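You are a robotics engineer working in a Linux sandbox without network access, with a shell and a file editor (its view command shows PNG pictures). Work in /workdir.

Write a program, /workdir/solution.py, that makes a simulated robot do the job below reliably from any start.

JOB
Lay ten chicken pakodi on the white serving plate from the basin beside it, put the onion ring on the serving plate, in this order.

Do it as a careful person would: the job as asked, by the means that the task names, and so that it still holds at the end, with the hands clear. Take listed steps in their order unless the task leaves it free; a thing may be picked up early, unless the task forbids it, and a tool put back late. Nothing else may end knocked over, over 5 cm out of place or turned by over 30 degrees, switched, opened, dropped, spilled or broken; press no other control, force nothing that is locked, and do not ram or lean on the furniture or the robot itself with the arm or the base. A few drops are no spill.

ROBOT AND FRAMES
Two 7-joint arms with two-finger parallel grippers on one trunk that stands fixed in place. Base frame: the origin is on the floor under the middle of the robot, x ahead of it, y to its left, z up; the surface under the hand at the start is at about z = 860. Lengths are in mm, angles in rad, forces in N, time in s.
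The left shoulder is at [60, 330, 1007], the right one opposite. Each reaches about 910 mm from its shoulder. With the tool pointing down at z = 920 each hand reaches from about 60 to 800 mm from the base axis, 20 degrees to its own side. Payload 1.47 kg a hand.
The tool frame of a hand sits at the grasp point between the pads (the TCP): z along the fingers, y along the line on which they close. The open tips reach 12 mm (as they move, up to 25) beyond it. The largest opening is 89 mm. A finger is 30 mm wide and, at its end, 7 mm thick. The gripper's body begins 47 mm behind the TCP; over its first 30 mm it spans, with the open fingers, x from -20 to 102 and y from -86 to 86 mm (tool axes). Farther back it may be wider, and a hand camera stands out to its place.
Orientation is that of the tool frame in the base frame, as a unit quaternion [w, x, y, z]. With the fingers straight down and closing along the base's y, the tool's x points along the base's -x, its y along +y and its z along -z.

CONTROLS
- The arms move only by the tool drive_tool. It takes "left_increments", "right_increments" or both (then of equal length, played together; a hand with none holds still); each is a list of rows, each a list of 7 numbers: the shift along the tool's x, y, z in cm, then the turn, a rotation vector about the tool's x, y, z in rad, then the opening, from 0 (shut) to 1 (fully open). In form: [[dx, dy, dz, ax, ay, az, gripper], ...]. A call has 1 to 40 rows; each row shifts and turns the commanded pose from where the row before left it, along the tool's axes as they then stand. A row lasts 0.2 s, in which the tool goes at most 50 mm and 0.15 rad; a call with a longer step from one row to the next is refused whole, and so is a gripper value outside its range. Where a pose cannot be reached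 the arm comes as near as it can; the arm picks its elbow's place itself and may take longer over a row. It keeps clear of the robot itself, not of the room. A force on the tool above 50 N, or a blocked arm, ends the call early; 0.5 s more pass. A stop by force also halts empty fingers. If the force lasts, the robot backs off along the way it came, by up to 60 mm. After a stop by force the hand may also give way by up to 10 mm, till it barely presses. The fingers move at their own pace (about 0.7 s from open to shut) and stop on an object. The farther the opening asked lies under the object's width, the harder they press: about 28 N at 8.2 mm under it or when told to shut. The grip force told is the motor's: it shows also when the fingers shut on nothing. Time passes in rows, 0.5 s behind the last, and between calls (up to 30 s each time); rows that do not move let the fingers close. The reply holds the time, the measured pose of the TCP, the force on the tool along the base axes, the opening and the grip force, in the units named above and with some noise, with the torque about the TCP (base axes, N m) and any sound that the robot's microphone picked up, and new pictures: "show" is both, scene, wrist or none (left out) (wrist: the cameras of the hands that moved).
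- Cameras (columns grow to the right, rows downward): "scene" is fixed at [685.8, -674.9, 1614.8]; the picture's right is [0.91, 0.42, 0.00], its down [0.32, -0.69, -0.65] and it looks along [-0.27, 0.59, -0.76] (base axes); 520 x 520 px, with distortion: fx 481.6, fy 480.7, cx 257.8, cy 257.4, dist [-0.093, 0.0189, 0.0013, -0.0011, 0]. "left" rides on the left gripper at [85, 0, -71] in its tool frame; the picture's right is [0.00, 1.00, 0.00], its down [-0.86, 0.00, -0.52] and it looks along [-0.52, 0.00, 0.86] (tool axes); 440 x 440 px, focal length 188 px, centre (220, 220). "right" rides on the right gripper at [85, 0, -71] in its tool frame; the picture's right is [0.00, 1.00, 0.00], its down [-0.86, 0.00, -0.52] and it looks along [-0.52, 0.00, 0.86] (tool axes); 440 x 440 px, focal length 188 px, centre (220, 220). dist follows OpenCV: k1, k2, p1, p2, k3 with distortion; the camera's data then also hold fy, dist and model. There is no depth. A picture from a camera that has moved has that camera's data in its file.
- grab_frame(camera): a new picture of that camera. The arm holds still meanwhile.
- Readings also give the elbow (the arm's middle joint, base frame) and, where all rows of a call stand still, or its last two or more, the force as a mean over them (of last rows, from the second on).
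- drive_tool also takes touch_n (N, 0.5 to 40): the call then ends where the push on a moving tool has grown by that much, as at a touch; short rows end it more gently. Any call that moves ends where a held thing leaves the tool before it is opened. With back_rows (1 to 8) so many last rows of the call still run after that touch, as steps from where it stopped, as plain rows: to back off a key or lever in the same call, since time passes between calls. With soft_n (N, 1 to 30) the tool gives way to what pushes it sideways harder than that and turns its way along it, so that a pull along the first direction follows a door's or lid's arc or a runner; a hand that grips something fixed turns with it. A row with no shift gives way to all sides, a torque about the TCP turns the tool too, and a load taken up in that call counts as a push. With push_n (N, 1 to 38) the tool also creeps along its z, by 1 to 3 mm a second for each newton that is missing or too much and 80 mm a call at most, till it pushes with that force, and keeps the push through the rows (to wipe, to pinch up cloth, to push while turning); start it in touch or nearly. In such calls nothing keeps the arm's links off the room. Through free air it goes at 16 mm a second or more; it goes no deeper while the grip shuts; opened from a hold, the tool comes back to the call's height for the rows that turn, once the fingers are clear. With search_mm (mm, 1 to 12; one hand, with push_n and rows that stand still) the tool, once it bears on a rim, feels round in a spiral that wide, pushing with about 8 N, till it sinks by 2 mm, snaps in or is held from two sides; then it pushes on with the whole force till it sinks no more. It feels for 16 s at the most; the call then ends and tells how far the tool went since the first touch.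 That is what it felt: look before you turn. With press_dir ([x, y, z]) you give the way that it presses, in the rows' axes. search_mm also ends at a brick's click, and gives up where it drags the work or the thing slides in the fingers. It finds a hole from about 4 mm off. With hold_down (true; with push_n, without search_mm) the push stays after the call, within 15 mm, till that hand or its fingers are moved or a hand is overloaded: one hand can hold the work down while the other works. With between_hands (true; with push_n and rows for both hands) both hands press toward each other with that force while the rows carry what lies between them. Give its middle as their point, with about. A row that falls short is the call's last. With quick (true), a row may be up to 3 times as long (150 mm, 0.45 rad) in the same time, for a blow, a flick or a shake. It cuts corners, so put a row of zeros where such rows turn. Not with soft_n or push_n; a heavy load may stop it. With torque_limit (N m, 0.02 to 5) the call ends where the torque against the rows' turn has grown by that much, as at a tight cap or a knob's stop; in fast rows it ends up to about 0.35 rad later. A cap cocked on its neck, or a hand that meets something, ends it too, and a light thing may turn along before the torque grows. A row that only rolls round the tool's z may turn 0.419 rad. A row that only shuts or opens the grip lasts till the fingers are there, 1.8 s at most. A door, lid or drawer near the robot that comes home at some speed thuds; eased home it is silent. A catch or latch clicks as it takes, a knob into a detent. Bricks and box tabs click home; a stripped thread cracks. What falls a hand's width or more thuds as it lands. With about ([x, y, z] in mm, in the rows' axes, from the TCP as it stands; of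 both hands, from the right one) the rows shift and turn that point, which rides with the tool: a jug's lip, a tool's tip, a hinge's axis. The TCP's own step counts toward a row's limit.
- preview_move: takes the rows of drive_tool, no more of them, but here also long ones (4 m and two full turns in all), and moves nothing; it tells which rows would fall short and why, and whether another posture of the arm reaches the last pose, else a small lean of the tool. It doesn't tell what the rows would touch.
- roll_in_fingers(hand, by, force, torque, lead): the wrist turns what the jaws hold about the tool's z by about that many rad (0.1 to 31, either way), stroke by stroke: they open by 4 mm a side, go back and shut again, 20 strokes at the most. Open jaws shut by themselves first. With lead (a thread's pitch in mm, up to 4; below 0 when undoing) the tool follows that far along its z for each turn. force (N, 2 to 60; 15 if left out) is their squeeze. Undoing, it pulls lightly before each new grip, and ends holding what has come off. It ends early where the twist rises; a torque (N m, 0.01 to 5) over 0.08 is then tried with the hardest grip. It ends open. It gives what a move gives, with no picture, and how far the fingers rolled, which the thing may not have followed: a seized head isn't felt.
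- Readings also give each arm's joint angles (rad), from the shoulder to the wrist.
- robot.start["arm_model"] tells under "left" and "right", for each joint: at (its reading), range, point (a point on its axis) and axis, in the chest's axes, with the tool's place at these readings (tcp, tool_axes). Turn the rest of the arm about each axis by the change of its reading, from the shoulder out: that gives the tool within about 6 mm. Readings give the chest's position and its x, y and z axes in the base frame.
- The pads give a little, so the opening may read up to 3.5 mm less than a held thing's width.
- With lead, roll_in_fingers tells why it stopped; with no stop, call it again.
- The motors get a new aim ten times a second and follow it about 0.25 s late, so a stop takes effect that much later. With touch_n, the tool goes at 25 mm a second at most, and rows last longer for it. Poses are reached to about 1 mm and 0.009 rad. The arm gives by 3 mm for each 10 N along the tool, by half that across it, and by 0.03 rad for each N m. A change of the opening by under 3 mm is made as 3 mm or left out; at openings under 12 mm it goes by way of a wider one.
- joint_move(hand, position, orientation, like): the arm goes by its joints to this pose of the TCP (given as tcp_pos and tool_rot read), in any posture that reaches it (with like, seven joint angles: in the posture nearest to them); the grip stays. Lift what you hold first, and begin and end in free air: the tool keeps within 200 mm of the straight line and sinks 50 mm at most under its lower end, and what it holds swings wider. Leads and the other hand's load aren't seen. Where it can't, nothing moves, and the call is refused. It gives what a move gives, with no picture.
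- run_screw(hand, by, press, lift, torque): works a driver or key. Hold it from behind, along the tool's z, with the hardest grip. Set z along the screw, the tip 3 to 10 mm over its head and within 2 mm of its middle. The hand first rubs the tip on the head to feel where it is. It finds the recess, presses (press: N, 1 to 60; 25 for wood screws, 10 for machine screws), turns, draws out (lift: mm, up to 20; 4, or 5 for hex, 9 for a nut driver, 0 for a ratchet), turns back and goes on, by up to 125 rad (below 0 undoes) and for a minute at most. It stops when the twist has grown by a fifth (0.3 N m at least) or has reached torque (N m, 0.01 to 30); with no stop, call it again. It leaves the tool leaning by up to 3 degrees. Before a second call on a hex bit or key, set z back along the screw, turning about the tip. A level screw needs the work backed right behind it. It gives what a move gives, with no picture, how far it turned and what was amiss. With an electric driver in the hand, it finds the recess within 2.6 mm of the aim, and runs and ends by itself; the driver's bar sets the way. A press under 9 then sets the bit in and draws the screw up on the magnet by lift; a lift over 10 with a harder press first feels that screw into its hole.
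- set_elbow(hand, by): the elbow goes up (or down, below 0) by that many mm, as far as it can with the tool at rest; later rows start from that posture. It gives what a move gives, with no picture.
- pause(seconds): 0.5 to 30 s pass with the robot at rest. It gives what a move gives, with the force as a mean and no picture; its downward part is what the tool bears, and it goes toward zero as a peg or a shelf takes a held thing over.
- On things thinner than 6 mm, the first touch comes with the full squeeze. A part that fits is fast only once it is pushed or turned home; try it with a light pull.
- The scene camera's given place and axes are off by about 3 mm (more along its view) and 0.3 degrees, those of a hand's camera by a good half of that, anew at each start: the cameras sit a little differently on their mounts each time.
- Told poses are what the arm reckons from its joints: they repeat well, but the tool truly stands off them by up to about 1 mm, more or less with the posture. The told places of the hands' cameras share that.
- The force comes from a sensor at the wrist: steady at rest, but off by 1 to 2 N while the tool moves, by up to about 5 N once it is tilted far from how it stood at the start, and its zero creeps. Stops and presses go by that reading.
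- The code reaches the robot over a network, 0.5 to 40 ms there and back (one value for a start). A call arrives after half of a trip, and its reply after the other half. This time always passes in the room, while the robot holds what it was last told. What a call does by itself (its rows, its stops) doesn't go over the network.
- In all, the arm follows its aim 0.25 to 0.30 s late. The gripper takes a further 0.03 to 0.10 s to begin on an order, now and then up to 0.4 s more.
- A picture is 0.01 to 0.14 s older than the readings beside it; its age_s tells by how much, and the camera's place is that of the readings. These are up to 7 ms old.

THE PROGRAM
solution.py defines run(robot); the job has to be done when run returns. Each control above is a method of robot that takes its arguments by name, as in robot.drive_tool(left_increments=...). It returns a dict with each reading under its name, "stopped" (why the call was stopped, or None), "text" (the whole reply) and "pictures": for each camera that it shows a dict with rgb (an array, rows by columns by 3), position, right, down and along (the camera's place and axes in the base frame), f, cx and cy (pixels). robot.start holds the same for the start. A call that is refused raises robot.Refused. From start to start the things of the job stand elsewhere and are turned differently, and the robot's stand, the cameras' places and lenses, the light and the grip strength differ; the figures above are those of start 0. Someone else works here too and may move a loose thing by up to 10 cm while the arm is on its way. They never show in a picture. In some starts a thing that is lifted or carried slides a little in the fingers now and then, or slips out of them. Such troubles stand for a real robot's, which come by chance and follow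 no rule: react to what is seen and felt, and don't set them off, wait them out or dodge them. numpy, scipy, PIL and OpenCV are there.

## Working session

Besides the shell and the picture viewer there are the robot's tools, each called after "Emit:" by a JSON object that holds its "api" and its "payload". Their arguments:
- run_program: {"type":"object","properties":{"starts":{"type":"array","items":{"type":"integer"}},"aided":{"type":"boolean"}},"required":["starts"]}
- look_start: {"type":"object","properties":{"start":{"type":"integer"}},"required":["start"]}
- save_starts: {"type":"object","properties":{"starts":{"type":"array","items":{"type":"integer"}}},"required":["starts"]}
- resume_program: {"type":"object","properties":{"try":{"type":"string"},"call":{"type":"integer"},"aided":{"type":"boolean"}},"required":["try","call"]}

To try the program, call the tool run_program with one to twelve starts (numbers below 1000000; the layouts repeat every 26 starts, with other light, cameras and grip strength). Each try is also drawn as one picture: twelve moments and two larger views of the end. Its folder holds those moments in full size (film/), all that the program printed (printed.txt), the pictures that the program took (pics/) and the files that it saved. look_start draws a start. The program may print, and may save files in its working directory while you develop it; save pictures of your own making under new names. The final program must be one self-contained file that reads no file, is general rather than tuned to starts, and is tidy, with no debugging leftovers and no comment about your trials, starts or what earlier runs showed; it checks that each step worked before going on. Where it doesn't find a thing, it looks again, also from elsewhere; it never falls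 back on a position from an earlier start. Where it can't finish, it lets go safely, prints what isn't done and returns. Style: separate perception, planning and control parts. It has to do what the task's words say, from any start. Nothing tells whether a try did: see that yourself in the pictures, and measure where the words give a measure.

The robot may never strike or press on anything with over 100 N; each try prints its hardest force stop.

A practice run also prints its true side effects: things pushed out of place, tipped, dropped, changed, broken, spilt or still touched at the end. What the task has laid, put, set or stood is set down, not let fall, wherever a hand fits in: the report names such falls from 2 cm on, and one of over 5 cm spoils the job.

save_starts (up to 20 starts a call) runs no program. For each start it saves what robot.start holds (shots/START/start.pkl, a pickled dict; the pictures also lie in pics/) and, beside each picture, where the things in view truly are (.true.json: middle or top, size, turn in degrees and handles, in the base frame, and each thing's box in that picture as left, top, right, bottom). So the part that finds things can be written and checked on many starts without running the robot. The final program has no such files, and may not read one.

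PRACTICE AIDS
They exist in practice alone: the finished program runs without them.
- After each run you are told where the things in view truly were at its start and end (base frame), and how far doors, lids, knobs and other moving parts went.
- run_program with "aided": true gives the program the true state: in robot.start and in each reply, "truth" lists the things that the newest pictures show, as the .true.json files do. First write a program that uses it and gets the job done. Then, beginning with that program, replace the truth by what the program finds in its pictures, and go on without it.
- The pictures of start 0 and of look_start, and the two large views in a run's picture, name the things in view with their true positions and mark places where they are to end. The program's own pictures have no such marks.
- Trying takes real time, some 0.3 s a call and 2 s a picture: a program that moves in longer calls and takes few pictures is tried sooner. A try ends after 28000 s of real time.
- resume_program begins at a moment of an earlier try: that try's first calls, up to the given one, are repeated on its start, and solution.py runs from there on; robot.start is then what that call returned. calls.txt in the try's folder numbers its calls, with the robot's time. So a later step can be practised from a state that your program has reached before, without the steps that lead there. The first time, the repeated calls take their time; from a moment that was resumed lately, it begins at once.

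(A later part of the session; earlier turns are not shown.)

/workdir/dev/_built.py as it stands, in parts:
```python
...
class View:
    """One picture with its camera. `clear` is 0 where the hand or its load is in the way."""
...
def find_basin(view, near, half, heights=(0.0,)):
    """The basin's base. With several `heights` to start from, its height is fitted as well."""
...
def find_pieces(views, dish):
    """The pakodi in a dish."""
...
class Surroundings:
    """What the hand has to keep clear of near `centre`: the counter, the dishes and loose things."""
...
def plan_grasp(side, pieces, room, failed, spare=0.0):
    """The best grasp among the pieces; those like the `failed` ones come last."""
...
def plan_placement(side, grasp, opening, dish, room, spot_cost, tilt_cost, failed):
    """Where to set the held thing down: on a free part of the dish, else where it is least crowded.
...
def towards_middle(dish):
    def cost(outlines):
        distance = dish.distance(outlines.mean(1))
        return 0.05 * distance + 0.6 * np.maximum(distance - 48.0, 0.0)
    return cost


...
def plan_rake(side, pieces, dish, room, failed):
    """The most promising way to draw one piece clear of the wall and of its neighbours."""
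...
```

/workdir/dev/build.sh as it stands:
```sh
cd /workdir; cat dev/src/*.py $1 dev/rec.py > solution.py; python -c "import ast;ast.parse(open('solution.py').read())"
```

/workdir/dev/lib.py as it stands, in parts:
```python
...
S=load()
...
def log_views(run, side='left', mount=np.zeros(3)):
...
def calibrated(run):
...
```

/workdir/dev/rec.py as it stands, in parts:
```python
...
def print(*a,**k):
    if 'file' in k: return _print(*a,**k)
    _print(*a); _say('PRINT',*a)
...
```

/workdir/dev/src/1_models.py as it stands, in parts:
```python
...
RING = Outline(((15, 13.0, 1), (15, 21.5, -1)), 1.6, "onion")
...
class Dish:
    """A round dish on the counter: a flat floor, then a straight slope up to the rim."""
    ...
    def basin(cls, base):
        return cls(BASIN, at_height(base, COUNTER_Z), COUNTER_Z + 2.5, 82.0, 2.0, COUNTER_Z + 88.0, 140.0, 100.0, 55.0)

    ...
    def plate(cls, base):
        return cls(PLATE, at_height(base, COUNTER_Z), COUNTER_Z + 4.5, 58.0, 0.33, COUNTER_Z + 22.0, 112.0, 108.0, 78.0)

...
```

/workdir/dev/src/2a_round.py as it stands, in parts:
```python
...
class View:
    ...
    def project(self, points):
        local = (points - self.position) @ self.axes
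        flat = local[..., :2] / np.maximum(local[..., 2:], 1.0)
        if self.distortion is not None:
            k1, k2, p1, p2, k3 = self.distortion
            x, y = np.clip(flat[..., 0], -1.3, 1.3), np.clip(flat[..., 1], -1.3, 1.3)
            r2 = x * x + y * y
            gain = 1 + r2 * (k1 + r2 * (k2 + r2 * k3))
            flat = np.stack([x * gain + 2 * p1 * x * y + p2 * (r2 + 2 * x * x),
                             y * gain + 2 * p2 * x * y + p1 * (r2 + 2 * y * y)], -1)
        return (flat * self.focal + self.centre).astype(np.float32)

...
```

```bash
cd /workdir; ls -la runs/015_start1 | head -20; cat runs/015_start1/printed.txt | tail; tail -25 runs/015_start1/trace.txt | cut -c1-170; tail -5 runs/015_start1/calls.txt | cut -c1-250
```

```text
total 1236
drwxr-xr-x  4 agent agent    4096 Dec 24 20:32 .
drwxr-xr-x 33 agent agent    4096 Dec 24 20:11 ..
-rw-r--r--  1 agent agent    8195 Jan  1  1970 calls.txt
drwxr-xr-x  2 agent agent    4096 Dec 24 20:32 film
-rw-r--r--  1 agent agent 1139187 Jan  1  1970 film.png
drwxr-xr-x  2 agent agent   12288 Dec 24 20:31 pics
-rw-r--r--  1 agent agent       0 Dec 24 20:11 printed.txt
-rw-r--r--  1 agent agent   75950 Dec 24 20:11 solution.py
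-rw-r--r--  1 agent agent    4585 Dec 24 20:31 trace.txt
[266]     enter lack 0.2
[268]     take True w 32.8
[268]   place r 25 yaw -0.4 lean [0.11 0.24] perch 0
[274]     set_down True dz 0.7
[280] PLATE [665.6 192.2] n=6 area 5488
[280] == served 6 (+1) t=452
[288] basin [642.4 -77.5] n=6 area 8145
[288]   grasp [663. -60. 879.] score 3.6 open 58 lean [ 0.11 -0.07] w 48 at [-13.  -1.  -7.]
[288]   rake [663. -60. 879.] score 4.3 open 39 lean [ 0.11 -0.07] by [-51. -29. -15.]
[292]     enter lack 0.0
[303] basin [642.3 -77.4] n=6 area 8205
[303]   grasp [651. -75. 878.] score 10.3 open 45 lean [ 0.11 -0.07] w 35 at [ -0.  -1. -10.]
[307]     enter lack 0.3
[309]     take True w 35.1
[309]   place r 67 yaw -0.8 lean [ 0.42 -0.17] perch 0
[315]     set_down True dz -0.5
[321] PLATE [666.  191.8] n=7 area 7021
[321] == served 6 (+0) t=515
[327]   strays []
[333]   strays []
[339]   strays []
[345]   strays []
[351]   strays [([755.0, 192.0, 873.0], 692)]
[357]   strays []
[365] basin [642.4 -77.4] n=5 area 6949
360 551.2 s grab_frame
361 552.2 s drive_tool
362 552.3 s grab_frame
363 554.1 s drive_tool
364 554.1 s grab_frame
```

```bash
cd /workdir && for s in 3 16 5 10 22; do echo "--- $s: rakes $(grep -c ' rake ' runs/015_start$s/trace.txt) wiggles $(grep -c WIGG runs/015_start$s/trace.txt)"; grep -E '!!|HAS MOVED|NOT STILL|DISH AT|strays|False|NONE|none|NO RING|recount|ring |elbow|PRINT|lack [1-9]|dz (-?[0-9][0-9]|[5-9])' runs/015_start$s/trace.txt | cut -c1-140; grep ' basin ' runs/015_start$s/trace.txt | sed -n '1p;$p'; done
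```

```text
--- 3: rakes 9 wiggles 3
[26]     elbow left 65 [192.0, 225.8, 1252.8]
[423] == recount 10 totals [12, 12, 12, 12, 12, 12, 12, 12, 12, 12, 12, 12, 12, 12, 12, 12, 12, 12, 12]
[440]   ring [ 516.9 -366.1  876.9] from 4
[456]     set_down True dz 14.8
[472]   ring [610.2 258.8 862.2] from 4
[25] basin [652.5  26.3] n=12 area 13562
[423] basin [653.2  29.7] n=2 area 2142
--- 16: rakes 10 wiggles 5
[123]     set_down True dz 12.0
[222]     set_down True dz 9.9
[268]   NOT STILL THERE
[455] == recount 10 totals [12, 12, 12, 12, 12, 12, 12, 12, 12, 12, 12, 12, 12, 12, 12, 12, 12, 12, 12, 12, 12]
[472]   ring [ 513.  -322.2  879.9] from 4
[483]   ring [ 511.8 -324.4  879.2] from 4
[511]   ring [581.5 268.7 864.1] from 4
[25] basin [619.2  13.7] n=12 area 13829
[455] basin [621.9  15.5] n=2 area 3435
--- 5: rakes 11 wiggles 0
[167]     enter lack 1.0
[306]     !! FELL SHORT left by [ 1. -0.  5.]: clock: 492.7
[307]     !! FELL SHORT left by [-0.  1. -5.]: clock: 494.2
[410]     elbow left 63 [132.0, 184.0, 1256.0]
[451] == recount 10 totals [12, 12, 12, 12, 12, 12, 12, 11, 11, 11, 11, 10, 11, 11, 12, 11, 12, 12, 12, 11, 11]
[461]   ring [ 482.6 -248.1  878.3] from 4
[489]   ring [591.1 386.9 863. ] from 4
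[25] basin [627.5 122.7] n=12 area 13672
[451] basin [625.2 125.5] n=2 area 2155
--- 10: rakes 17 wiggles 6
[26]     elbow left 83 [239.1, 185.1, 1194.9]
[42]     elbow left 64 [242.2, 189.9, 1196.0]
[58]     elbow left 64 [241.0, 190.0, 1196.9]
[85]     elbow left 64 [242.0, 191.0, 1197.0]
[101]     elbow left 64 [241.9, 191.1, 1197.2]
[128]     elbow left 64 [244.7, 194.0, 1196.0]
[144]     elbow left 63 [245.0, 195.0, 1198.0]
[160]     elbow left 64 [243.9, 193.1, 1196.1]
[191]     elbow left 66 [248.8, 196.8, 1195.0]
[207]     elbow left 64 [249.1, 199.0, 1197.0]
[223]     elbow left 62 [248.1, 201.0, 1198.0]
[239]     elbow left 65 [249.9, 200.0, 1196.1]
[255]     elbow left 64 [251.0, 202.0, 1195.9]
[282]     elbow left 63 [250.1, 201.0, 1197.0]
[298]     elbow left 64 [252.1, 204.0, 1196.9]
[308]     set_down False dz 24.5
[335]     elbow left 64 [252.9, 204.9, 1196.1]
[362]     elbow left 73 [266.0, 212.8, 1187.0]
[378]     elbow left 74 [264.9, 212.0, 1187.0]
[394]     elbow left 71 [263.8, 213.0, 1189.8]
[421]     elbow left 70 [259.9, 205.9, 1188.8]
[437]     elbow left 71 [260.2, 206.1, 1189.0]
[464]     elbow left 72 [260.9, 208.3, 1189.0]
[480]     elbow left 72 [262.0, 209.0, 1188.9]
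[496]     elbow left 70 [261.0, 208.9, 1189.8]
[512]     elbow left 72 [261.8, 208.0, 1189.1]
[526]     set_down False dz 17.9
[542]     set_down True dz 13.1
[557]     elbow left 73 [263.8, 210.2, 1187.0]
[573]     elbow left 74 [265.0, 210.0, 1187.0]
[599] == recount 10 totals [12, 12, 12, 12, 12, 12, 12, 12, 12, 12, 12, 12, 12, 12, 12, 12, 12, 12, 12, 12, 12, 12, 12, 12, 12, 11, 11]
[616]   ring [ 501.8 -421.7  878.2] from 4
[644]   ring [657.  167.1 862.4] from 4
[25] basin [666.4 -81.1] n=12 area 13637
[599] basin [670.6 -83.9] n=2 area 1877
--- 22: rakes 9 wiggles 4
[13]   DISH AT [636.12096783 329.3732924  860.        ]
[301]     set_down False dz 17.4
[437] == recount 10 totals [12, 12, 12, 12, 12, 12, 12, 12, 12, 12, 12, 12, 12, 12, 12, 12, 12, 12, 12]
[447]   ring [ 463.  -335.4  875.4] from 4
[475]   ring [600.6 323.6 862.7] from 4
[25] basin [650.6  12.3] n=12 area 13926
[437] basin [648.3  16.5] n=2 area 2291
```

```bash
cd /workdir && free -m; cat /sys/fs/cgroup/memory.max /sys/fs/cgroup/memory.events /sys/fs/cgroup/memory.peak 2>/dev/null; dmesg 2>/dev/null | tail -5; ls -la runs/015_start3/log.pkl; ls runs/015_start1/pics | tail -9; du -sh runs; df -h /workdir | tail -1
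cat > dev/mem.py <<'E'
import sys; sys.path.insert(0,'/workdir/dev')
from lib import *
import tracemalloc,time
V,log,b,m,s=calibrated('015_start3')
B=S.Dish.basin(b); P=S.Dish.plate([620,300])
def T(name,f):
    tracemalloc.start(); t=time.time(); r=f(); print(name,'%.0f MB %.1f s'%(tracemalloc.get_traced_memory()[1]/1e6,time.time()-t)); tracemalloc.stop(); return r
G=[v for v in V if 18<=v.call<=24]
pcs=T('pieces',lambda:S.find_pieces(G,B))
room=T('room',lambda:S.Surroundings([B,P],B.base,[p.cover for p in pcs]))
g=T('grasp',lambda:S.plan_grasp('left',pcs,room,[]))
T('rake',lambda:S.plan_rake('left',pcs,B,room,[]))
room=S.Surroundings([B,P],P.base,[])
T('place',lambda:S.plan_placement('left',g,45,P,room,S.towards_middle(P),8.,[]))
v=S.View(log[0][2]['pictures']['scene'])
T('scene',lambda:S.find_basin(v,(540,0),600))
E
python dev/mem.py
```

```text
               total        used        free      shared  buff/cache   available
Mem:            3984         324        3385          13         500        3660
Swap:              0           0           0
-rw-r--r-- 1 agent agent 101017834 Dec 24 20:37 runs/015_start3/log.pkl
398_left.png
401_left.json
401_left.png
403_left.json
403_left.png
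405_left.json
405_left.png
407_left.json
407_left.png
1.7G	runs
/dev/vda        252G  3.3G   78G   4% /
pieces 44 MB 0.9 s
room 124 MB 0.5 s
grasp 34 MB 2.3 s
rake 161 MB 4.8 s
place 164 MB 1.1 s
scene 101 MB 0.7 s
```

```bash
cd /workdir && python - <<'E'
import glob,cv2,numpy as np
fs=sorted(glob.glob('runs/015_start1/pics/*_left.png'))
calls=[int(l.split()[0]) for l in open('runs/015_start1/calls.txt') if 'grab' in l]
print(len(fs),len(calls))
sel=fs[-25:-22]
print(sel,calls[-25:-22])
fs2=[]
cv2.imwrite('dev/o.png',np.hstack([cv2.imread(f) for f in sel]))
E
```

```text
132 134
['runs/015_start1/pics/357_left.png', 'runs/015_start1/pics/359_left.png', 'runs/015_start1/pics/361_left.png'] [316, 318, 320]
```

View /workdir/dev/o.png

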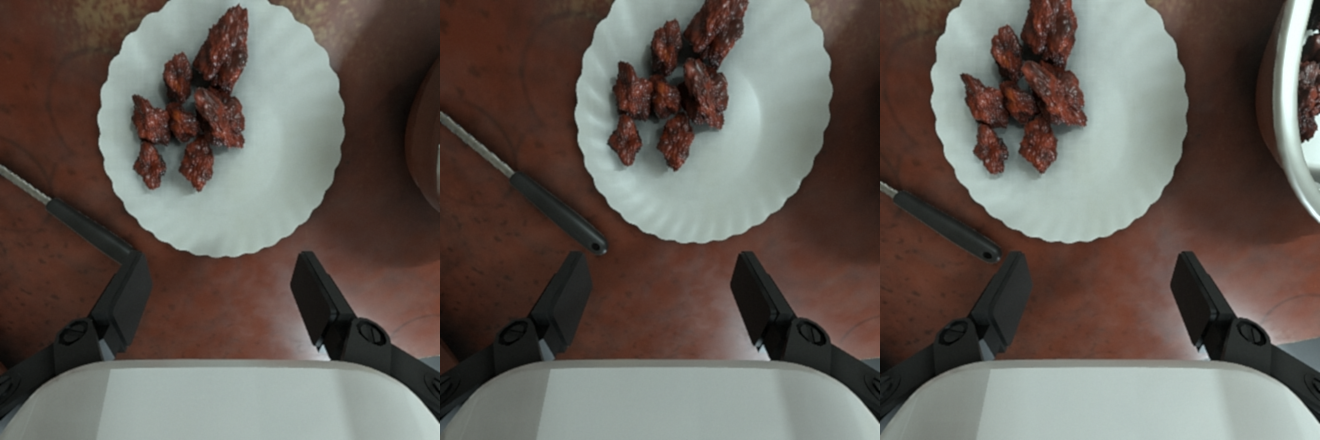

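```bash
cd /workdir && sed -n '/^\[44[0-9]\]/,/^\[47/p' runs/015_start3/trace.txt | cut -c1-130; sed -n '/^\[298\]/,/^\[33/p;/^\[512\]/,/^\[55/p' runs/015_start10/trace.txt | cut -c1-130;  sed -n '/^\[30[0-9]\]/p' runs/015_start5/trace.txt | cut -c1-130; cat > dev/t33.py <<'E'
import sys; sys.path.insert(0,'/workdir/dev')
from lib import *
ims=[]
for a in sys.argv[1:]:
    run,c=a.split(':'); c=int(c)
    V,log=log_views(run); V+=log_views(run,'right')[0]
    v=min(V,key=lambda v:abs(v.call-c)); im=v.rgb.astype(np.uint8)[:380,30:410].copy()
    im=cv2.resize(im,(440,440),interpolation=cv2.INTER_CUBIC); cv2.putText(im,run+':'+str(v.call),(5,20),0,0.6,(255,255,0),2); ims.append(im)
while len(ims)%3: ims.append(ims[0]*0)
cv2.imwrite('/workdir/dev/o.png',np.vstack([np.hstack(ims[i:i+3]) for i in range(0,len(ims),3)])[...,::-1])
E
python dev/t33.py 015_start3:448 015_start3:465 015_start16:504 015_start10:304 015_start10:518 015_start10:637 015_start22:293 015_start22:468 015_start5:482
```

```text
[440]   ring [ 516.9 -366.1  876.9] from 4
[440]   grasp [ 517. -366.  884.] score 4.5 open 57 lean [ 0.4  -0.03] w 45 at [-9.  0. -2.]
[444]     enter lack 0.0
[446]     take True w 41.9
[446]   place r 44 yaw 0.8 lean [0.31 0.37] perch 28
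[451]     WIGGLED
[453]     WIGGLED
[456]     set_down True dz 14.8
[462] PLATE [623.4 297.2] n=10 area 12107
[472]   ring [610.2 258.8 862.2] from 4
[298]     elbow left 64 [252.1, 204.0, 1196.9]
[298]   grasp [707. -98. 883.] score 7.0 open 54 lean [ 0.18 -0.36] w 44 at [ -5.   1. -10.]
[302]     enter lack 0.0
[304]     take True w 31.4
[304]   place r 58 yaw 0.2 lean [0.36 0.3 ] perch 0
[308]     set_down False dz 24.5
[314] PLATE [687.8 203.2] n=4 area 4108
[314]   place r 32 yaw -0.4 lean [ 0.38 -0.13] perch 0
[320]     set_down True dz 1.8
[326] PLATE [687.6 203.2] n=5 area 5176
[326] == served 5 (+1) t=494
[334] basin [670.8 -85. ] n=7 area 8550
[512]     elbow left 72 [261.8, 208.0, 1189.1]
[512]   grasp [636. -61. 880.] score 10.2 open 50 lean [0.12 0.06] w 38 at [ -0.   1. -10.]
[516]     enter lack 0.0
[518]     take True w 34.3
[518]   place r 68 yaw -0.8 lean [0.29 0.13] perch 0
[522]     WIGGLED
[524]     WIGGLED
[526]     set_down False dz 17.9
[532] PLATE [688.4 203.2] n=9 area 8343
[532]   place r 59 yaw 0.4 lean [0.27 0.13] perch 1
[537]     WIGGLED
[539]     WIGGLED
[542]     set_down True dz 13.1
[548] PLATE [688.1 203.4] n=8 area 10881
[548] == served 9 (+1) t=832
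[556] basin [670.7 -84.8] n=3 area 3088
[301] basin [628. 124.] n=5 area 7189
[301]   grasp [622.  72. 873.] score 7.2 open 40 lean [-0.11 -0.08] w 30 at [ 9.  0. -4.]
[305]     enter lack 0.0
[306]     !! FELL SHORT left by [ 1. -0.  5.]: clock: 492.7
[307]     !! FELL SHORT left by [-0.  1. -5.]: clock: 494.2
[307]     take True w 25.3
[307]   place r 72 yaw -1.5 lean [0.   0.38] perch 0
```

View /workdir/dev/o.png

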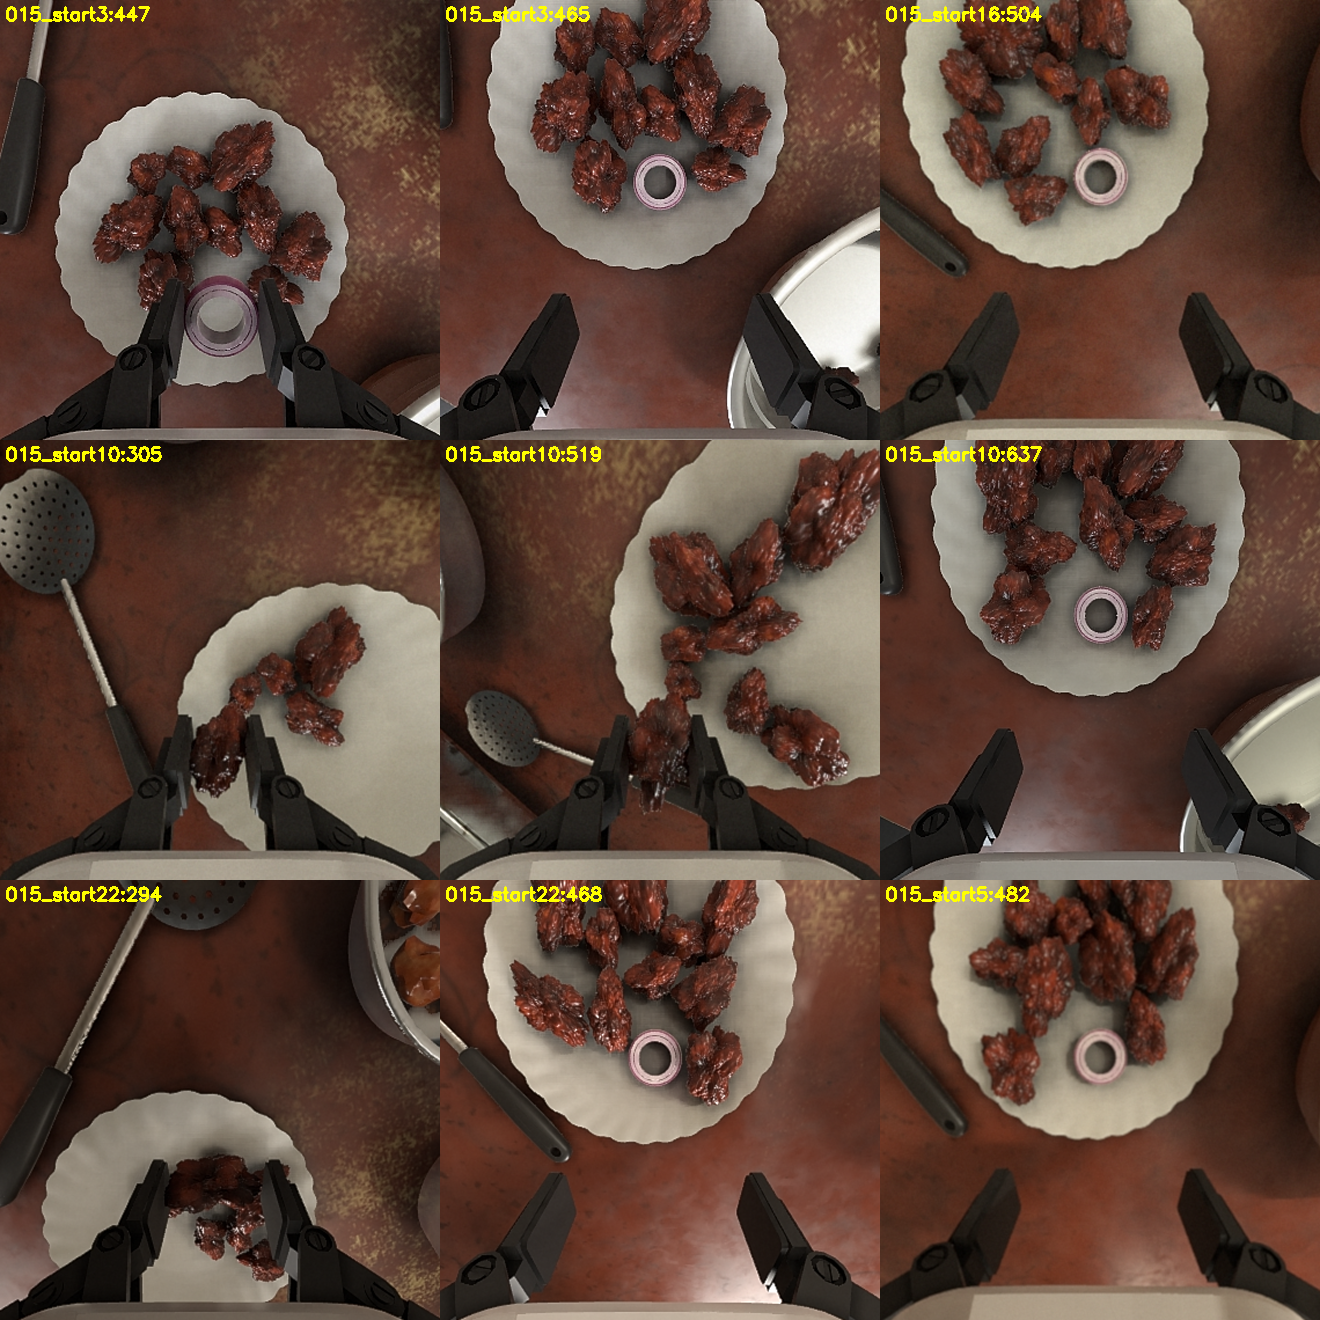

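```bash
cd /workdir && python - <<'E'
import sys; sys.path.insert(0,'/workdir/dev')
from edit import *
sub('src/2a_round.py',("        local = (points - self.position) @ self.axes\n","        local = ((points - self.position) @ self.axes).astype(np.float32)\n"))
E
python dev/mem.py | tail -1; sh dev/build.sh; cat > dev/sum.sh <<'E'
cd /workdir
for d in runs/$1_start*; do t=$d/trace.txt; echo "--- ${d#*start}: rakes $(grep -c ' rake ' $t) wiggles $(grep -c WIGG $t) basin $(grep '] basin ' $t | sed -n '1p;$p' | grep -o '\[[^]]*\] n' | tr -d 'n\n')"; grep -E '!!|HAS MOVED|NOT STILL|DISH AT|strays \[\(|False|NONE|NO RING|PRINT|lack ([4-9]|[0-9][0-9])|dz (-?[0-9][0-9]|[7-9])|\((\+0|-1)\)' $t | cut -c1-120; grep recount $t | cut -c1-22 | grep -v 'recount 10'; done
E
```

```text
scene 88 MB 0.8 s
```

Emit:
{"api": "run_program", "payload": {"starts": [26,28,30,32,33,34,35,37,38,39], "aided": true}}

```text
start 26: the program ran to its end; ended at 859 s after 546 calls; force stops 0; side effects: none; picture: runs/016_start26/film.png
truly, at the start (base frame, mm): serving plate middle [612.0, 201.0, 871.0], turned -84.0 degrees; chicken pakodi middle [676.0, -124.0, 877.0], turned 43.0 degrees; chicken pakodi middle [619.0, -43.0, 875.0], turned -157.0 degrees; chicken pakodi middle [567.0, -114.0, 875.0], turned -50.0 degrees; chicken pakodi middle [650.0, -68.0, 876.0], turned 155.0 degrees; chicken pakodi middle [569.0, -48.0, 876.0], turned -117.0 degrees; chicken pakodi middle [621.0, -124.0, 873.0], turned -9.0 degrees; chicken pakodi middle [606.0, -16.0, 885.0], turned -156.0 degrees; chicken pakodi middle [578.0, -148.0, 879.0], turned 1.0 degrees; chicken pakodi middle [654.0, -102.0, 883.0], turned 55.0 degrees; chicken pakodi middle [594.0, -107.0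, 875.0], turned 61.0 degrees; chicken pakodi middle [647.0, -157.0, 880.0], turned 21.0 degrees; chicken pakodi middle [673.0, -43.0, 883.0], turned 135.0 degrees; onion ring middle [548.0, -423.0, 887.0], turned -93.0 degrees; pakodi basin middle [619.0, -88.0, 904.0], turned -88.0 degrees; onion slice middle [607.0, -323.0, 882.0], turned -137.0 degrees
truly, at the end (base frame, mm): serving plate middle [609.0, 204.0, 871.0], turned -86.0 degrees; chicken pakodi middle [605.0, 269.0, 881.0], turned 122.0 degrees; chicken pakodi middle [634.0, 134.0, 882.0], turned -110.0 degrees; chicken pakodi middle [675.0, 245.0, 883.0], turned -15.0 degrees; chicken pakodi middle [538.0, 233.0, 884.0], turned -80.0 degrees; chicken pakodi middle [680.0, 205.0, 882.0], turned 129.0 degrees; chicken pakodi middle [635.0, 268.0, 878.0], turned -106.0 degrees; chicken pakodi middle [600.0, -11.0, 881.0], turned -154.0 degrees; chicken pakodi middle [616.0, 229.0, 878.0], turned -160.0 degrees; chicken pakodi middle [643.0, 182.0, 878.0], turned 63.0 degrees; chicken pakodi middle [646.0, 237.0, 876.0], turned 126.0 degrees; chicken pakodi middle [579.0, 236.0, 879.0], turned 38.0 degrees; chicken pakodi middle [676.0, -46.0, 882.0], turned 140.0 degrees; onion ring middle [575.0, 176.0, 872.0], turned -29.0 degrees; back burner knob middle [277.0, 645.0, 912.0], turned to 0.0 degrees (shut 0.0, open 150.0); onion slice middle [607.0, -323.0, 882.0], turned -137.0 degrees
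truly, parts that move: middle table drawer slides from 0 (shut) to 330 (open) mm: 0 at the start, 0 to 0 on the way, 0 at the end; left table drawer slides from 0 (shut) to 330 (open) mm: 0 at the start, 0 to 0 on the way, 0 at the end; back burner knob turns from 0 (shut) to 150 (open) degrees: 0 at the start, 0 to 0 on the way, 0 at the end
real time 2177, ['186512']

start 28: the program ran to its end; ended at 720 s after 469 calls; force stops 0; side effects: none; picture: runs/016_start28/film.png
truly, at the start (base frame, mm): serving plate middle [620.0, 300.0, 871.0], turned -90.0 degrees; chicken pakodi middle [694.0, -11.0, 877.0], turned 44.0 degrees; chicken pakodi middle [635.0, 68.0, 875.0], turned -155.0 degrees; chicken pakodi middle [585.0, -5.0, 875.0], turned -48.0 degrees; chicken pakodi middle [667.0, 43.0, 876.0], turned 157.0 degrees; chicken pakodi middle [585.0, 61.0, 876.0], turned -116.0 degrees; chicken pakodi middle [639.0, -13.0, 873.0], turned -7.0 degrees; chicken pakodi middle [621.0, 95.0, 885.0], turned -155.0 degrees; chicken pakodi middle [597.0, -38.0, 879.0], turned 2.0 degrees; chicken pakodi middle [671.0, 9.0, 883.0], turned 57.0 degrees; chicken pakodi middle [612.0, 3.0, 875.0], turned 63.0 degrees; chicken pakodi middle [665.0, -45.0, 880.0], turned 22.0 degrees; chicken pakodi middle [688.0, 69.0, 883.0], turned 136.0 degrees; onion ring middle [445.0, -315.0, 887.0], turned -94.0 degrees; onion slice middle [506.0, -217.0, 882.0], turned -138.0 degrees; onion slice middle [526.0, -251.0, 882.0], turned -99.0 degrees
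truly, at the end (base frame, mm): serving plate middle [625.0, 301.0, 871.0], turned -90.0 degrees; chicken pakodi middle [686.0, -11.0, 877.0], turned 54.0 degrees; chicken pakodi middle [637.0, 313.0, 876.0], turned -151.0 degrees; chicken pakodi middle [692.0, 288.0, 880.0], turned -25.0 degrees; chicken pakodi middle [639.0, 245.0, 879.0], turned -144.0 degrees; chicken pakodi middle [677.0, 250.0, 882.0], turned 89.0 degrees; chicken pakodi middle [634.0, 276.0, 874.0], turned 46.0 degrees; chicken pakodi middle [668.0, 354.0, 886.0], turned -46.0 degrees; chicken pakodi middle [685.0, 314.0, 880.0], turned -36.0 degrees; chicken pakodi middle [624.0, 353.0, 878.0], turned 162.0 degrees; chicken pakodi middle [662.0, 294.0, 876.0], turned 94.0 degrees; chicken pakodi middle [655.0, -40.0, 877.0], turned 14.0 degrees; chicken pakodi middle [598.0, 238.0, 887.0], turned 106.0 degrees; onion ring middle [592.0, 311.0, 872.0], turned -39.0 degrees; onion slice middle [521.0, -300.0, 882.0], turned -6.0 degrees; small chopping board middle [523.0, -336.0, 870.0], turned -96.0 degrees
truly, parts that move: middle table drawer slides from 0 (shut) to 330 (open) mm: 0 at the start, 0 to 0 on the way, 0 at the end
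real time 1856, ['234852']

start 30: the program ran to its end; ended at 858 s after 543 calls; force stops 0; side effects: none; picture: runs/016_start30/film.png
truly, at the start (base frame, mm): serving plate middle [620.0, 200.0, 871.0], turned -90.0 degrees; chicken pakodi middle [612.0, -115.0, 877.0], turned 47.0 degrees; chicken pakodi middle [549.0, -39.0, 875.0], turned -152.0 degrees; chicken pakodi middle [503.0, -114.0, 875.0], turned -45.0 degrees; chicken pakodi middle [582.0, -62.0, 876.0], turned 160.0 degrees; chicken pakodi middle [499.0, -48.0, 876.0], turned -113.0 degrees; chicken pakodi middle [557.0, -120.0, 873.0], turned -4.0 degrees; chicken pakodi middle [534.0, -13.0, 885.0], turned -152.0 degrees; chicken pakodi middle [516.0, -147.0, 879.0], turned 5.0 degrees; chicken pakodi middle [588.0, -96.0, 883.0], turned 60.0 degrees; chicken pakodi middle [529.0, -105.0, 875.0], turned 66.0 degrees; chicken pakodi middle [585.0, -151.0, 880.0], turned 25.0 degrees; chicken pakodi middle [602.0, -35.0, 883.0], turned 139.0 degrees; onion ring middle [415.0, -450.0, 887.0], turned -85.0 degrees; onion slice middle [459.0, -343.0, 882.0], turned -129.0 degrees; onion slice middle [501.0, -367.0, 886.0], turned -179.0 degrees
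truly, at the end (base frame, mm): serving plate middle [619.0, 199.0, 871.0], turned -91.0 degrees; chicken pakodi middle [604.0, 254.0, 879.0], turned 131.0 degrees; chicken pakodi middle [663.0, 153.0, 878.0], turned 148.0 degrees; chicken pakodi middle [678.0, 246.0, 882.0], turned 18.0 degrees; chicken pakodi middle [573.0, 238.0, 880.0], turned -71.0 degrees; chicken pakodi middle [670.0, 208.0, 879.0], turned -39.0 degrees; chicken pakodi middle [633.0, 268.0, 878.0], turned -81.0 degrees; chicken pakodi middle [535.0, -18.0, 882.0], turned -150.0 degrees; chicken pakodi middle [642.0, 187.0, 879.0], turned 145.0 degrees; chicken pakodi middle [618.0, 222.0, 880.0], turned 30.0 degrees; chicken pakodi middle [650.0, 243.0, 876.0], turned 103.0 degrees; chicken pakodi middle [573.0, -157.0, 877.0], turned 17.0 degrees; chicken pakodi middle [543.0, 211.0, 890.0], turned 136.0 degrees; onion ring middle [600.0, 172.0, 872.0], turned -21.0 degrees; onion slice middle [459.0, -343.0, 882.0], turned -129.0 degrees; onion slice middle [485.0, -374.0, 882.0], turned -89.0 degrees
truly, parts that move: middle table drawer slides from 0 (shut) to 330 (open) mm: 0 at the start, 0 to 0 on the way, 0 at the end
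real time 2233, ['186416']

start 32: the program ran to its end; ended at 805 s after 502 calls; force stops 0; side effects: none; picture: runs/016_start32/film.png
truly, at the start (base frame, mm): serving plate middle [670.0, 400.0, 871.0], turned -90.0 degrees; chicken pakodi middle [680.0, 82.0, 877.0], turned 41.0 degrees; chicken pakodi middle [625.0, 164.0, 875.0], turned -158.0 degrees; chicken pakodi middle [572.0, 94.0, 875.0], turned -51.0 degrees; chicken pakodi middle [656.0, 138.0, 876.0], turned 154.0 degrees; chicken pakodi middle [575.0, 160.0, 876.0], turned -119.0 degrees; chicken pakodi middle [625.0, 83.0, 873.0], turned -10.0 degrees; chicken pakodi middle [613.0, 191.0, 885.0], turned -158.0 degrees; chicken pakodi middle [582.0, 60.0, 879.0], turned -1.0 degrees; chicken pakodi middle [658.0, 103.0, 883.0], turned 54.0 degrees; chicken pakodi middle [599.0, 101.0, 875.0], turned 59.0 degrees; chicken pakodi middle [650.0, 49.0, 880.0], turned 19.0 degrees; chicken pakodi middle [679.0, 162.0, 883.0], turned 133.0 degrees; onion ring middle [602.0, -245.0, 887.0], turned -83.0 degrees; pakodi basin middle [624.0, 119.0, 904.0], turned -90.0 degrees; onion slice middle [642.0, -136.0, 882.0], turned -126.0 degrees
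truly, at the end (base frame, mm): serving plate middle [669.0, 401.0, 871.0], turned -90.0 degrees; chicken pakodi middle [653.0, 339.0, 881.0], turned 104.0 degrees; chicken pakodi middle [615.0, 457.0, 883.0], turned -177.0 degrees; chicken pakodi middle [744.0, 385.0, 883.0], turned -34.0 degrees; chicken pakodi middle [685.0, 348.0, 877.0], turned -47.0 degrees; chicken pakodi middle [724.0, 446.0, 881.0], turned -57.0 degrees; chicken pakodi middle [724.0, 361.0, 877.0], turned 33.0 degrees; chicken pakodi middle [591.0, 195.0, 880.0], turned -171.0 degrees; chicken pakodi middle [683.0, 387.0, 878.0], turned -32.0 degrees; chicken pakodi middle [653.0, 432.0, 879.0], turned 180.0 degrees; chicken pakodi middle [722.0, 404.0, 877.0], turned 90.0 degrees; chicken pakodi middle [676.0, 457.0, 879.0], turned 1.0 degrees; chicken pakodi middle [675.0, 174.0, 882.0], turned 129.0 degrees; onion ring middle [625.0, 399.0, 872.0], turned 27.0 degrees
truly, parts that move: middle table drawer slides from 0 (shut) to 330 (open) mm: 0 at the start, 0 to 0 on the way, 0 at the end; left table drawer slides from 0 (shut) to 330 (open) mm: 0 at the start, 0 to 0 on the way, 0 at the end
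real time 2053, ['935000']

start 33: the program ran to its end; ended at 853 s after 534 calls; force stops 0; side effects: none; picture: runs/016_start33/film.png
truly, at the start (base frame, mm): serving plate middle [593.0, 252.0, 871.0], turned -85.0 degrees; chicken pakodi middle [637.0, -68.0, 877.0], turned 41.0 degrees; chicken pakodi middle [583.0, 14.0, 875.0], turned -158.0 degrees; chicken pakodi middle [529.0, -56.0, 875.0], turned -51.0 degrees; chicken pakodi middle [613.0, -12.0, 876.0], turned 154.0 degrees; chicken pakodi middle [533.0, 10.0, 876.0], turned -119.0 degrees; chicken pakodi middle [583.0, -67.0, 873.0], turned -10.0 degrees; chicken pakodi middle [571.0, 41.0, 885.0], turned -158.0 degrees; chicken pakodi middle [539.0, -90.0, 879.0], turned -1.0 degrees; chicken pakodi middle [616.0, -46.0, 883.0], turned 54.0 degrees; chicken pakodi middle [556.0, -49.0, 875.0], turned 60.0 degrees; chicken pakodi middle [607.0, -101.0, 880.0], turned 19.0 degrees; chicken pakodi middle [636.0, 12.0, 883.0], turned 133.0 degrees; onion ring middle [429.0, -391.0, 887.0], turned -98.0 degrees; onion slice middle [496.0, -296.0, 882.0], turned -142.0 degrees; pakodi basin middle [582.0, -31.0, 904.0], turned -90.0 degrees
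truly, at the end (base frame, mm): serving plate middle [592.0, 249.0, 871.0], turned -85.0 degrees; chicken pakodi middle [644.0, -68.0, 877.0], turned 46.0 degrees; chicken pakodi middle [619.0, 253.0, 876.0], turned -104.0 degrees; chicken pakodi middle [646.0, 282.0, 878.0], turned -47.0 degrees; chicken pakodi middle [587.0, 270.0, 877.0], turned -144.0 degrees; chicken pakodi middle [598.0, 317.0, 881.0], turned -168.0 degrees; chicken pakodi middle [517.0, 244.0, 879.0], turned -81.0 degrees; chicken pakodi middle [660.0, 249.0, 886.0], turned 157.0 degrees; chicken pakodi middle [540.0, 274.0, 879.0], turned -165.0 degrees; chicken pakodi middle [614.0, 181.0, 883.0], turned -176.0 degrees; chicken pakodi middle [629.0, 306.0, 880.0], turned 66.0 degrees; chicken pakodi middle [608.0, -96.0, 877.0], turned 24.0 degrees; chicken pakodi middle [638.0, 210.0, 885.0], turned 157.0 degrees; onion ring middle [563.0, 221.0, 872.0], turned -13.0 degrees; onion slice middle [506.0, -381.0, 882.0], turned -9.0 degrees; onion slice middle [496.0, -296.0, 882.0], turned -142.0 degrees
truly, parts that move: middle table drawer slides from 0 (shut) to 330 (open) mm: 0 at the start, 0 to 0 on the way, 0 at the end
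real time 2155, ['463896']

start 34: the program ran to its end; ended at 713 s after 462 calls; force stops 0; side effects: none; picture: runs/016_start34/film.png
truly, at the start (base frame, mm): serving plate middle [627.0, 301.0, 871.0], turned -91.0 degrees; chicken pakodi middle [694.0, -9.0, 877.0], turned 43.0 degrees; chicken pakodi middle [637.0, 71.0, 875.0], turned -156.0 degrees; chicken pakodi middle [586.0, -1.0, 875.0], turned -49.0 degrees; chicken pakodi middle [668.0, 46.0, 876.0], turned 156.0 degrees; chicken pakodi middle [587.0, 65.0, 876.0], turned -117.0 degrees; chicken pakodi middle [640.0, -10.0, 873.0], turned -8.0 degrees; chicken pakodi middle [624.0, 98.0, 885.0], turned -156.0 degrees; chicken pakodi middle [597.0, -35.0, 879.0], turned 1.0 degrees; chicken pakodi middle [672.0, 12.0, 883.0], turned 56.0 degrees; chicken pakodi middle [613.0, 7.0, 875.0], turned 62.0 degrees; chicken pakodi middle [666.0, -43.0, 880.0], turned 21.0 degrees; chicken pakodi middle [691.0, 71.0, 883.0], turned 135.0 degrees; onion ring middle [511.0, -318.0, 887.0], turned -89.0 degrees; onion slice middle [563.0, -215.0, 882.0], turned -133.0 degrees; onion slice middle [586.0, -247.0, 882.0], turned -93.0 degrees
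truly, at the end (base frame, mm): serving plate middle [630.0, 297.0, 871.0], turned -91.0 degrees; chicken pakodi middle [669.0, 358.0, 884.0], turned 170.0 degrees; chicken pakodi middle [629.0, 249.0, 876.0], turned -116.0 degrees; chicken pakodi middle [699.0, 280.0, 881.0], turned -46.0 degrees; chicken pakodi middle [607.0, 367.0, 883.0], turned -137.0 degrees; chicken pakodi middle [671.0, 253.0, 879.0], turned -125.0 degrees; chicken pakodi middle [639.0, 291.0, 874.0], turned -31.0 degrees; chicken pakodi middle [624.0, 100.0, 882.0], turned -158.0 degrees; chicken pakodi middle [694.0, 311.0, 881.0], turned -56.0 degrees; chicken pakodi middle [640.0, 340.0, 880.0], turned 138.0 degrees; chicken pakodi middle [669.0, 295.0, 876.0], turned 99.0 degrees; chicken pakodi middle [666.0, -36.0, 877.0], turned 26.0 degrees; chicken pakodi middle [591.0, 234.0, 889.0], turned 160.0 degrees; onion ring middle [597.0, 298.0, 872.0], turned -51.0 degrees; onion slice middle [585.0, -296.0, 882.0], turned -1.0 degrees; small chopping board middle [591.0, -332.0, 870.0], turned -91.0 degrees
truly, parts that move: left table drawer slides from 0 (shut) to 330 (open) mm: 0 at the start, 0 to 0 on the way, 0 at the end; middle table drawer slides from 0 (shut) to 330 (open) mm: 0 at the start, 0 to 0 on the way, 0 at the end
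real time 1812, ['186548']

start 35: the program ran to its end; ended at 772 s after 484 calls; force stops 0; side effects: none; picture: runs/016_start35/film.png
truly, at the start (base frame, mm): serving plate middle [620.0, 350.0, 871.0], turned -90.0 degrees; chicken pakodi middle [606.0, 40.0, 877.0], turned 43.0 degrees; chicken pakodi middle [549.0, 121.0, 875.0], turned -157.0 degrees; chicken pakodi middle [498.0, 49.0, 875.0], turned -50.0 degrees; chicken pakodi middle [580.0, 95.0, 876.0], turned 156.0 degrees; chicken pakodi middle [499.0, 115.0, 876.0], turned -117.0 degrees; chicken pakodi middle [551.0, 40.0, 873.0], turned -8.0 degrees; chicken pakodi middle [536.0, 148.0, 885.0], turned -156.0 degrees; chicken pakodi middle [508.0, 15.0, 879.0], turned 1.0 degrees; chicken pakodi middle [584.0, 61.0, 883.0], turned 55.0 degrees; chicken pakodi middle [524.0, 57.0, 875.0], turned 61.0 degrees; chicken pakodi middle [577.0, 7.0, 880.0], turned 21.0 degrees; chicken pakodi middle [602.0, 121.0, 883.0], turned 135.0 degrees; onion ring middle [549.0, -292.0, 887.0], turned -98.0 degrees; pakodi basin middle [549.0, 76.0, 904.0], turned -88.0 degrees; onion slice middle [616.0, -198.0, 882.0], turned -142.0 degrees
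truly, at the end (base frame, mm): serving plate middle [622.0, 351.0, 871.0], turned -89.0 degrees; chicken pakodi middle [607.0, 49.0, 877.0], turned 37.0 degrees; chicken pakodi middle [679.0, 321.0, 879.0], turned 121.0 degrees; chicken pakodi middle [690.0, 349.0, 880.0], turned -19.0 degrees; chicken pakodi middle [640.0, 393.0, 877.0], turned -153.0 degrees; chicken pakodi middle [683.0, 389.0, 883.0], turned -105.0 degrees; chicken pakodi middle [592.0, 407.0, 876.0], turned -16.0 degrees; chicken pakodi middle [629.0, 334.0, 881.0], turned 175.0 degrees; chicken pakodi middle [634.0, 422.0, 884.0], turned 25.0 degrees; chicken pakodi middle [650.0, 292.0, 881.0], turned -103.0 degrees; chicken pakodi middle [656.0, 360.0, 876.0], turned 94.0 degrees; chicken pakodi middle [580.0, 15.0, 877.0], turned 27.0 degrees; chicken pakodi middle [611.0, 286.0, 887.0], turned 105.0 degrees; onion ring middle [577.0, 351.0, 872.0], turned -68.0 degrees; right table drawer middle [428.0, -320.0, 743.0], slid to 0.0 (shut 0.0, open 330.0); left table drawer middle [429.0, 460.0, 743.0], slid to 0.0 (shut 0.0, open 330.0)
truly, parts that move: right table drawer slides from 0 (shut) to 330 (open) mm: 0 at the start, 0 to 0 on the way, 0 at the end; middle table drawer slides from 0 (shut) to 330 (open) mm: 0 at the start, 0 to 0 on the way, 0 at the end; left table drawer slides from 0 (shut) to 330 (open) mm: 0 at the start, 0 to 0 on the way, 0 at the end
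real time 2055, ['202628']

start 37: the program ran to its end; ended at 932 s after 622 calls; force stops 0; side effects: none; picture: runs/016_start37/film.png
truly, at the start (base frame, mm): serving plate middle [620.0, 250.0, 871.0], turned -90.0 degrees; chicken pakodi middle [711.0, -57.0, 877.0], turned 41.0 degrees; chicken pakodi middle [656.0, 26.0, 875.0], turned -158.0 degrees; chicken pakodi middle [603.0, -45.0, 875.0], turned -51.0 degrees; chicken pakodi middle [687.0, -1.0, 876.0], turned 154.0 degrees; chicken pakodi middle [606.0, 21.0, 876.0], turned -119.0 degrees; chicken pakodi middle [656.0, -56.0, 873.0], turned -10.0 degrees; chicken pakodi middle [644.0, 53.0, 885.0], turned -158.0 degrees; chicken pakodi middle [613.0, -79.0, 879.0], turned -1.0 degrees; chicken pakodi middle [690.0, -35.0, 883.0], turned 54.0 degrees; chicken pakodi middle [630.0, -38.0, 875.0], turned 59.0 degrees; chicken pakodi middle [681.0, -90.0, 880.0], turned 19.0 degrees; chicken pakodi middle [710.0, 23.0, 883.0], turned 133.0 degrees; onion ring middle [502.0, -348.0, 887.0], turned -100.0 degrees; onion slice middle [571.0, -255.0, 882.0], turned -143.0 degrees; onion slice middle [588.0, -291.0, 882.0], turned -104.0 degrees
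truly, at the end (base frame, mm): serving plate middle [622.0, 248.0, 871.0], turned -91.0 degrees; chicken pakodi middle [571.0, 295.0, 883.0], turned 81.0 degrees; chicken pakodi middle [639.0, 176.0, 882.0], turned -164.0 degrees; chicken pakodi middle [688.0, 282.0, 882.0], turned -9.0 degrees; chicken pakodi middle [665.0, 313.0, 888.0], turned 64.0 degrees; chicken pakodi middle [603.0, 279.0, 877.0], turned -75.0 degrees; chicken pakodi middle [658.0, 257.0, 874.0], turned -90.0 degrees; chicken pakodi middle [669.0, 39.0, 881.0], turned -133.0 degrees; chicken pakodi middle [685.0, 251.0, 880.0], turned -71.0 degrees; chicken pakodi middle [620.0, 313.0, 882.0], turned 146.0 degrees; chicken pakodi middle [653.0, 292.0, 876.0], turned 122.0 degrees; chicken pakodi middle [663.0, 218.0, 878.0], turned 53.0 degrees; chicken pakodi middle [712.0, 8.0, 882.0], turned 111.0 degrees; onion ring middle [588.0, 228.0, 872.0], turned -16.0 degrees; onion slice middle [579.0, -340.0, 882.0], turned -11.0 degrees; small chopping board middle [578.0, -376.0, 870.0], turned -102.0 degrees
truly, parts that move: left table drawer slides from 0 (shut) to 330 (open) mm: 0 at the start, 0 to 0 on the way, 0 at the end; middle table drawer slides from 0 (shut) to 330 (open) mm: 0 at the start, 0 to 0 on the way, 0 at the end
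real time 2344, ['188096']

start 38: the program ran to its end; ended at 781 s after 492 calls; force stops 0; side effects: none; picture: runs/016_start38/film.png
truly, at the start (base frame, mm): serving plate middle [644.0, 411.0, 871.0], turned -83.0 degrees; chicken pakodi middle [710.0, 77.0, 877.0], turned 38.0 degrees; chicken pakodi middle [660.0, 163.0, 875.0], turned -162.0 degrees; chicken pakodi middle [603.0, 95.0, 875.0], turned -54.0 degrees; chicken pakodi middle [689.0, 134.0, 876.0], turned 151.0 degrees; chicken pakodi middle [610.0, 161.0, 876.0], turned -122.0 degrees; chicken pakodi middle [656.0, 81.0, 873.0], turned -13.0 degrees; chicken pakodi middle [650.0, 190.0, 885.0], turned -161.0 degrees; chicken pakodi middle [611.0, 61.0, 879.0], turned -4.0 degrees; chicken pakodi middle [690.0, 100.0, 883.0], turned 50.0 degrees; chicken pakodi middle [630.0, 101.0, 875.0], turned 56.0 degrees; chicken pakodi middle [679.0, 46.0, 880.0], turned 16.0 degrees; chicken pakodi middle [714.0, 158.0, 883.0], turned 130.0 degrees; onion ring middle [533.0, -254.0, 887.0], turned -88.0 degrees; onion slice middle [583.0, -150.0, 882.0], turned -132.0 degrees; pakodi basin middle [657.0, 118.0, 904.0], turned -93.0 degrees
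truly, at the end (base frame, mm): serving plate middle [646.0, 412.0, 871.0], turned -83.0 degrees; chicken pakodi middle [710.0, 76.0, 877.0], turned 34.0 degrees; chicken pakodi middle [653.0, 485.0, 882.0], turned -14.0 degrees; chicken pakodi middle [678.0, 406.0, 876.0], turned -17.0 degrees; chicken pakodi middle [668.0, 355.0, 878.0], turned 122.0 degrees; chicken pakodi middle [715.0, 428.0, 882.0], turned -140.0 degrees; chicken pakodi middle [700.0, 370.0, 877.0], turned 6.0 degrees; chicken pakodi middle [593.0, 465.0, 889.0], turned -145.0 degrees; chicken pakodi middle [718.0, 396.0, 884.0], turned -157.0 degrees; chicken pakodi middle [644.0, 453.0, 879.0], turned 142.0 degrees; chicken pakodi middle [689.0, 455.0, 878.0], turned -157.0 degrees; chicken pakodi middle [674.0, 49.0, 877.0], turned 17.0 degrees; chicken pakodi middle [617.0, 353.0, 887.0], turned 180.0 degrees; onion ring middle [622.0, 400.0, 872.0], turned -108.0 degrees; onion slice middle [607.0, -231.0, 882.0], turned 0.0 degrees; small chopping board middle [613.0, -267.0, 870.0], turned -90.0 degrees
truly, parts that move: middle table drawer slides from 0 (shut) to 330 (open) mm: 0 at the start, 0 to 0 on the way, 0 at the end; left table drawer slides from 0 (shut) to 330 (open) mm: 0 at the start, 0 to 0 on the way, 0 at the end
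real time 2037, ['922076']

start 39: the program ran to its end; ended at 771 s after 491 calls; force stops 0; side effects: none; picture: runs/016_start39/film.png
truly, at the start (base frame, mm): serving plate middle [620.0, 350.0, 871.0], turned -90.0 degrees; chicken pakodi middle [705.0, 42.0, 877.0], turned 41.0 degrees; chicken pakodi middle [651.0, 125.0, 875.0], turned -159.0 degrees; chicken pakodi middle [597.0, 55.0, 875.0], turned -52.0 degrees; chicken pakodi middle [682.0, 98.0, 876.0], turned 154.0 degrees; chicken pakodi middle [601.0, 121.0, 876.0], turned -119.0 degrees; chicken pakodi middle [651.0, 43.0, 873.0], turned -11.0 degrees; chicken pakodi middle [639.0, 152.0, 885.0], turned -158.0 degrees; chicken pakodi middle [607.0, 20.0, 879.0], turned -1.0 degrees; chicken pakodi middle [684.0, 64.0, 883.0], turned 53.0 degrees; chicken pakodi middle [624.0, 61.0, 875.0], turned 59.0 degrees; chicken pakodi middle [675.0, 9.0, 880.0], turned 19.0 degrees; chicken pakodi middle [705.0, 122.0, 883.0], turned 133.0 degrees; onion ring middle [522.0, -316.0, 887.0], turned -76.0 degrees; onion slice middle [550.0, -203.0, 882.0], turned -120.0 degrees; onion slice middle [579.0, -230.0, 882.0], turned -81.0 degrees
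truly, at the end (base frame, mm): serving plate middle [611.0, 349.0, 871.0], turned -90.0 degrees; chicken pakodi middle [604.0, 416.0, 882.0], turned -59.0 degrees; chicken pakodi middle [564.0, 409.0, 882.0], turned -142.0 degrees; chicken pakodi middle [642.0, 349.0, 876.0], turned -10.0 degrees; chicken pakodi middle [623.0, 277.0, 882.0], turned -174.0 degrees; chicken pakodi middle [678.0, 361.0, 881.0], turned -94.0 degrees; chicken pakodi middle [612.0, 382.0, 874.0], turned 21.0 degrees; chicken pakodi middle [620.0, 145.0, 880.0], turned -165.0 degrees; chicken pakodi middle [652.0, 394.0, 879.0], turned -102.0 degrees; chicken pakodi middle [627.0, 311.0, 879.0], turned -166.0 degrees; chicken pakodi middle [667.0, 320.0, 878.0], turned 155.0 degrees; chicken pakodi middle [672.0, 12.0, 877.0], turned 20.0 degrees; chicken pakodi middle [573.0, 299.0, 886.0], turned 161.0 degrees; onion ring middle [586.0, 348.0, 872.0], turned 35.0 degrees; onion slice middle [550.0, -203.0, 882.0], turned -120.0 degrees; onion slice middle [590.0, -278.0, 882.0], turned 12.0 degrees
truly, parts that move: middle table drawer slides from 0 (shut) to 330 (open) mm: 0 at the start, 0 to 0 on the way, 0 at the end; left table drawer slides from 0 (shut) to 330 (open) mm: 0 at the start, 0 to 0 on the way, 0 at the end
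real time 1980, ['186448']
```

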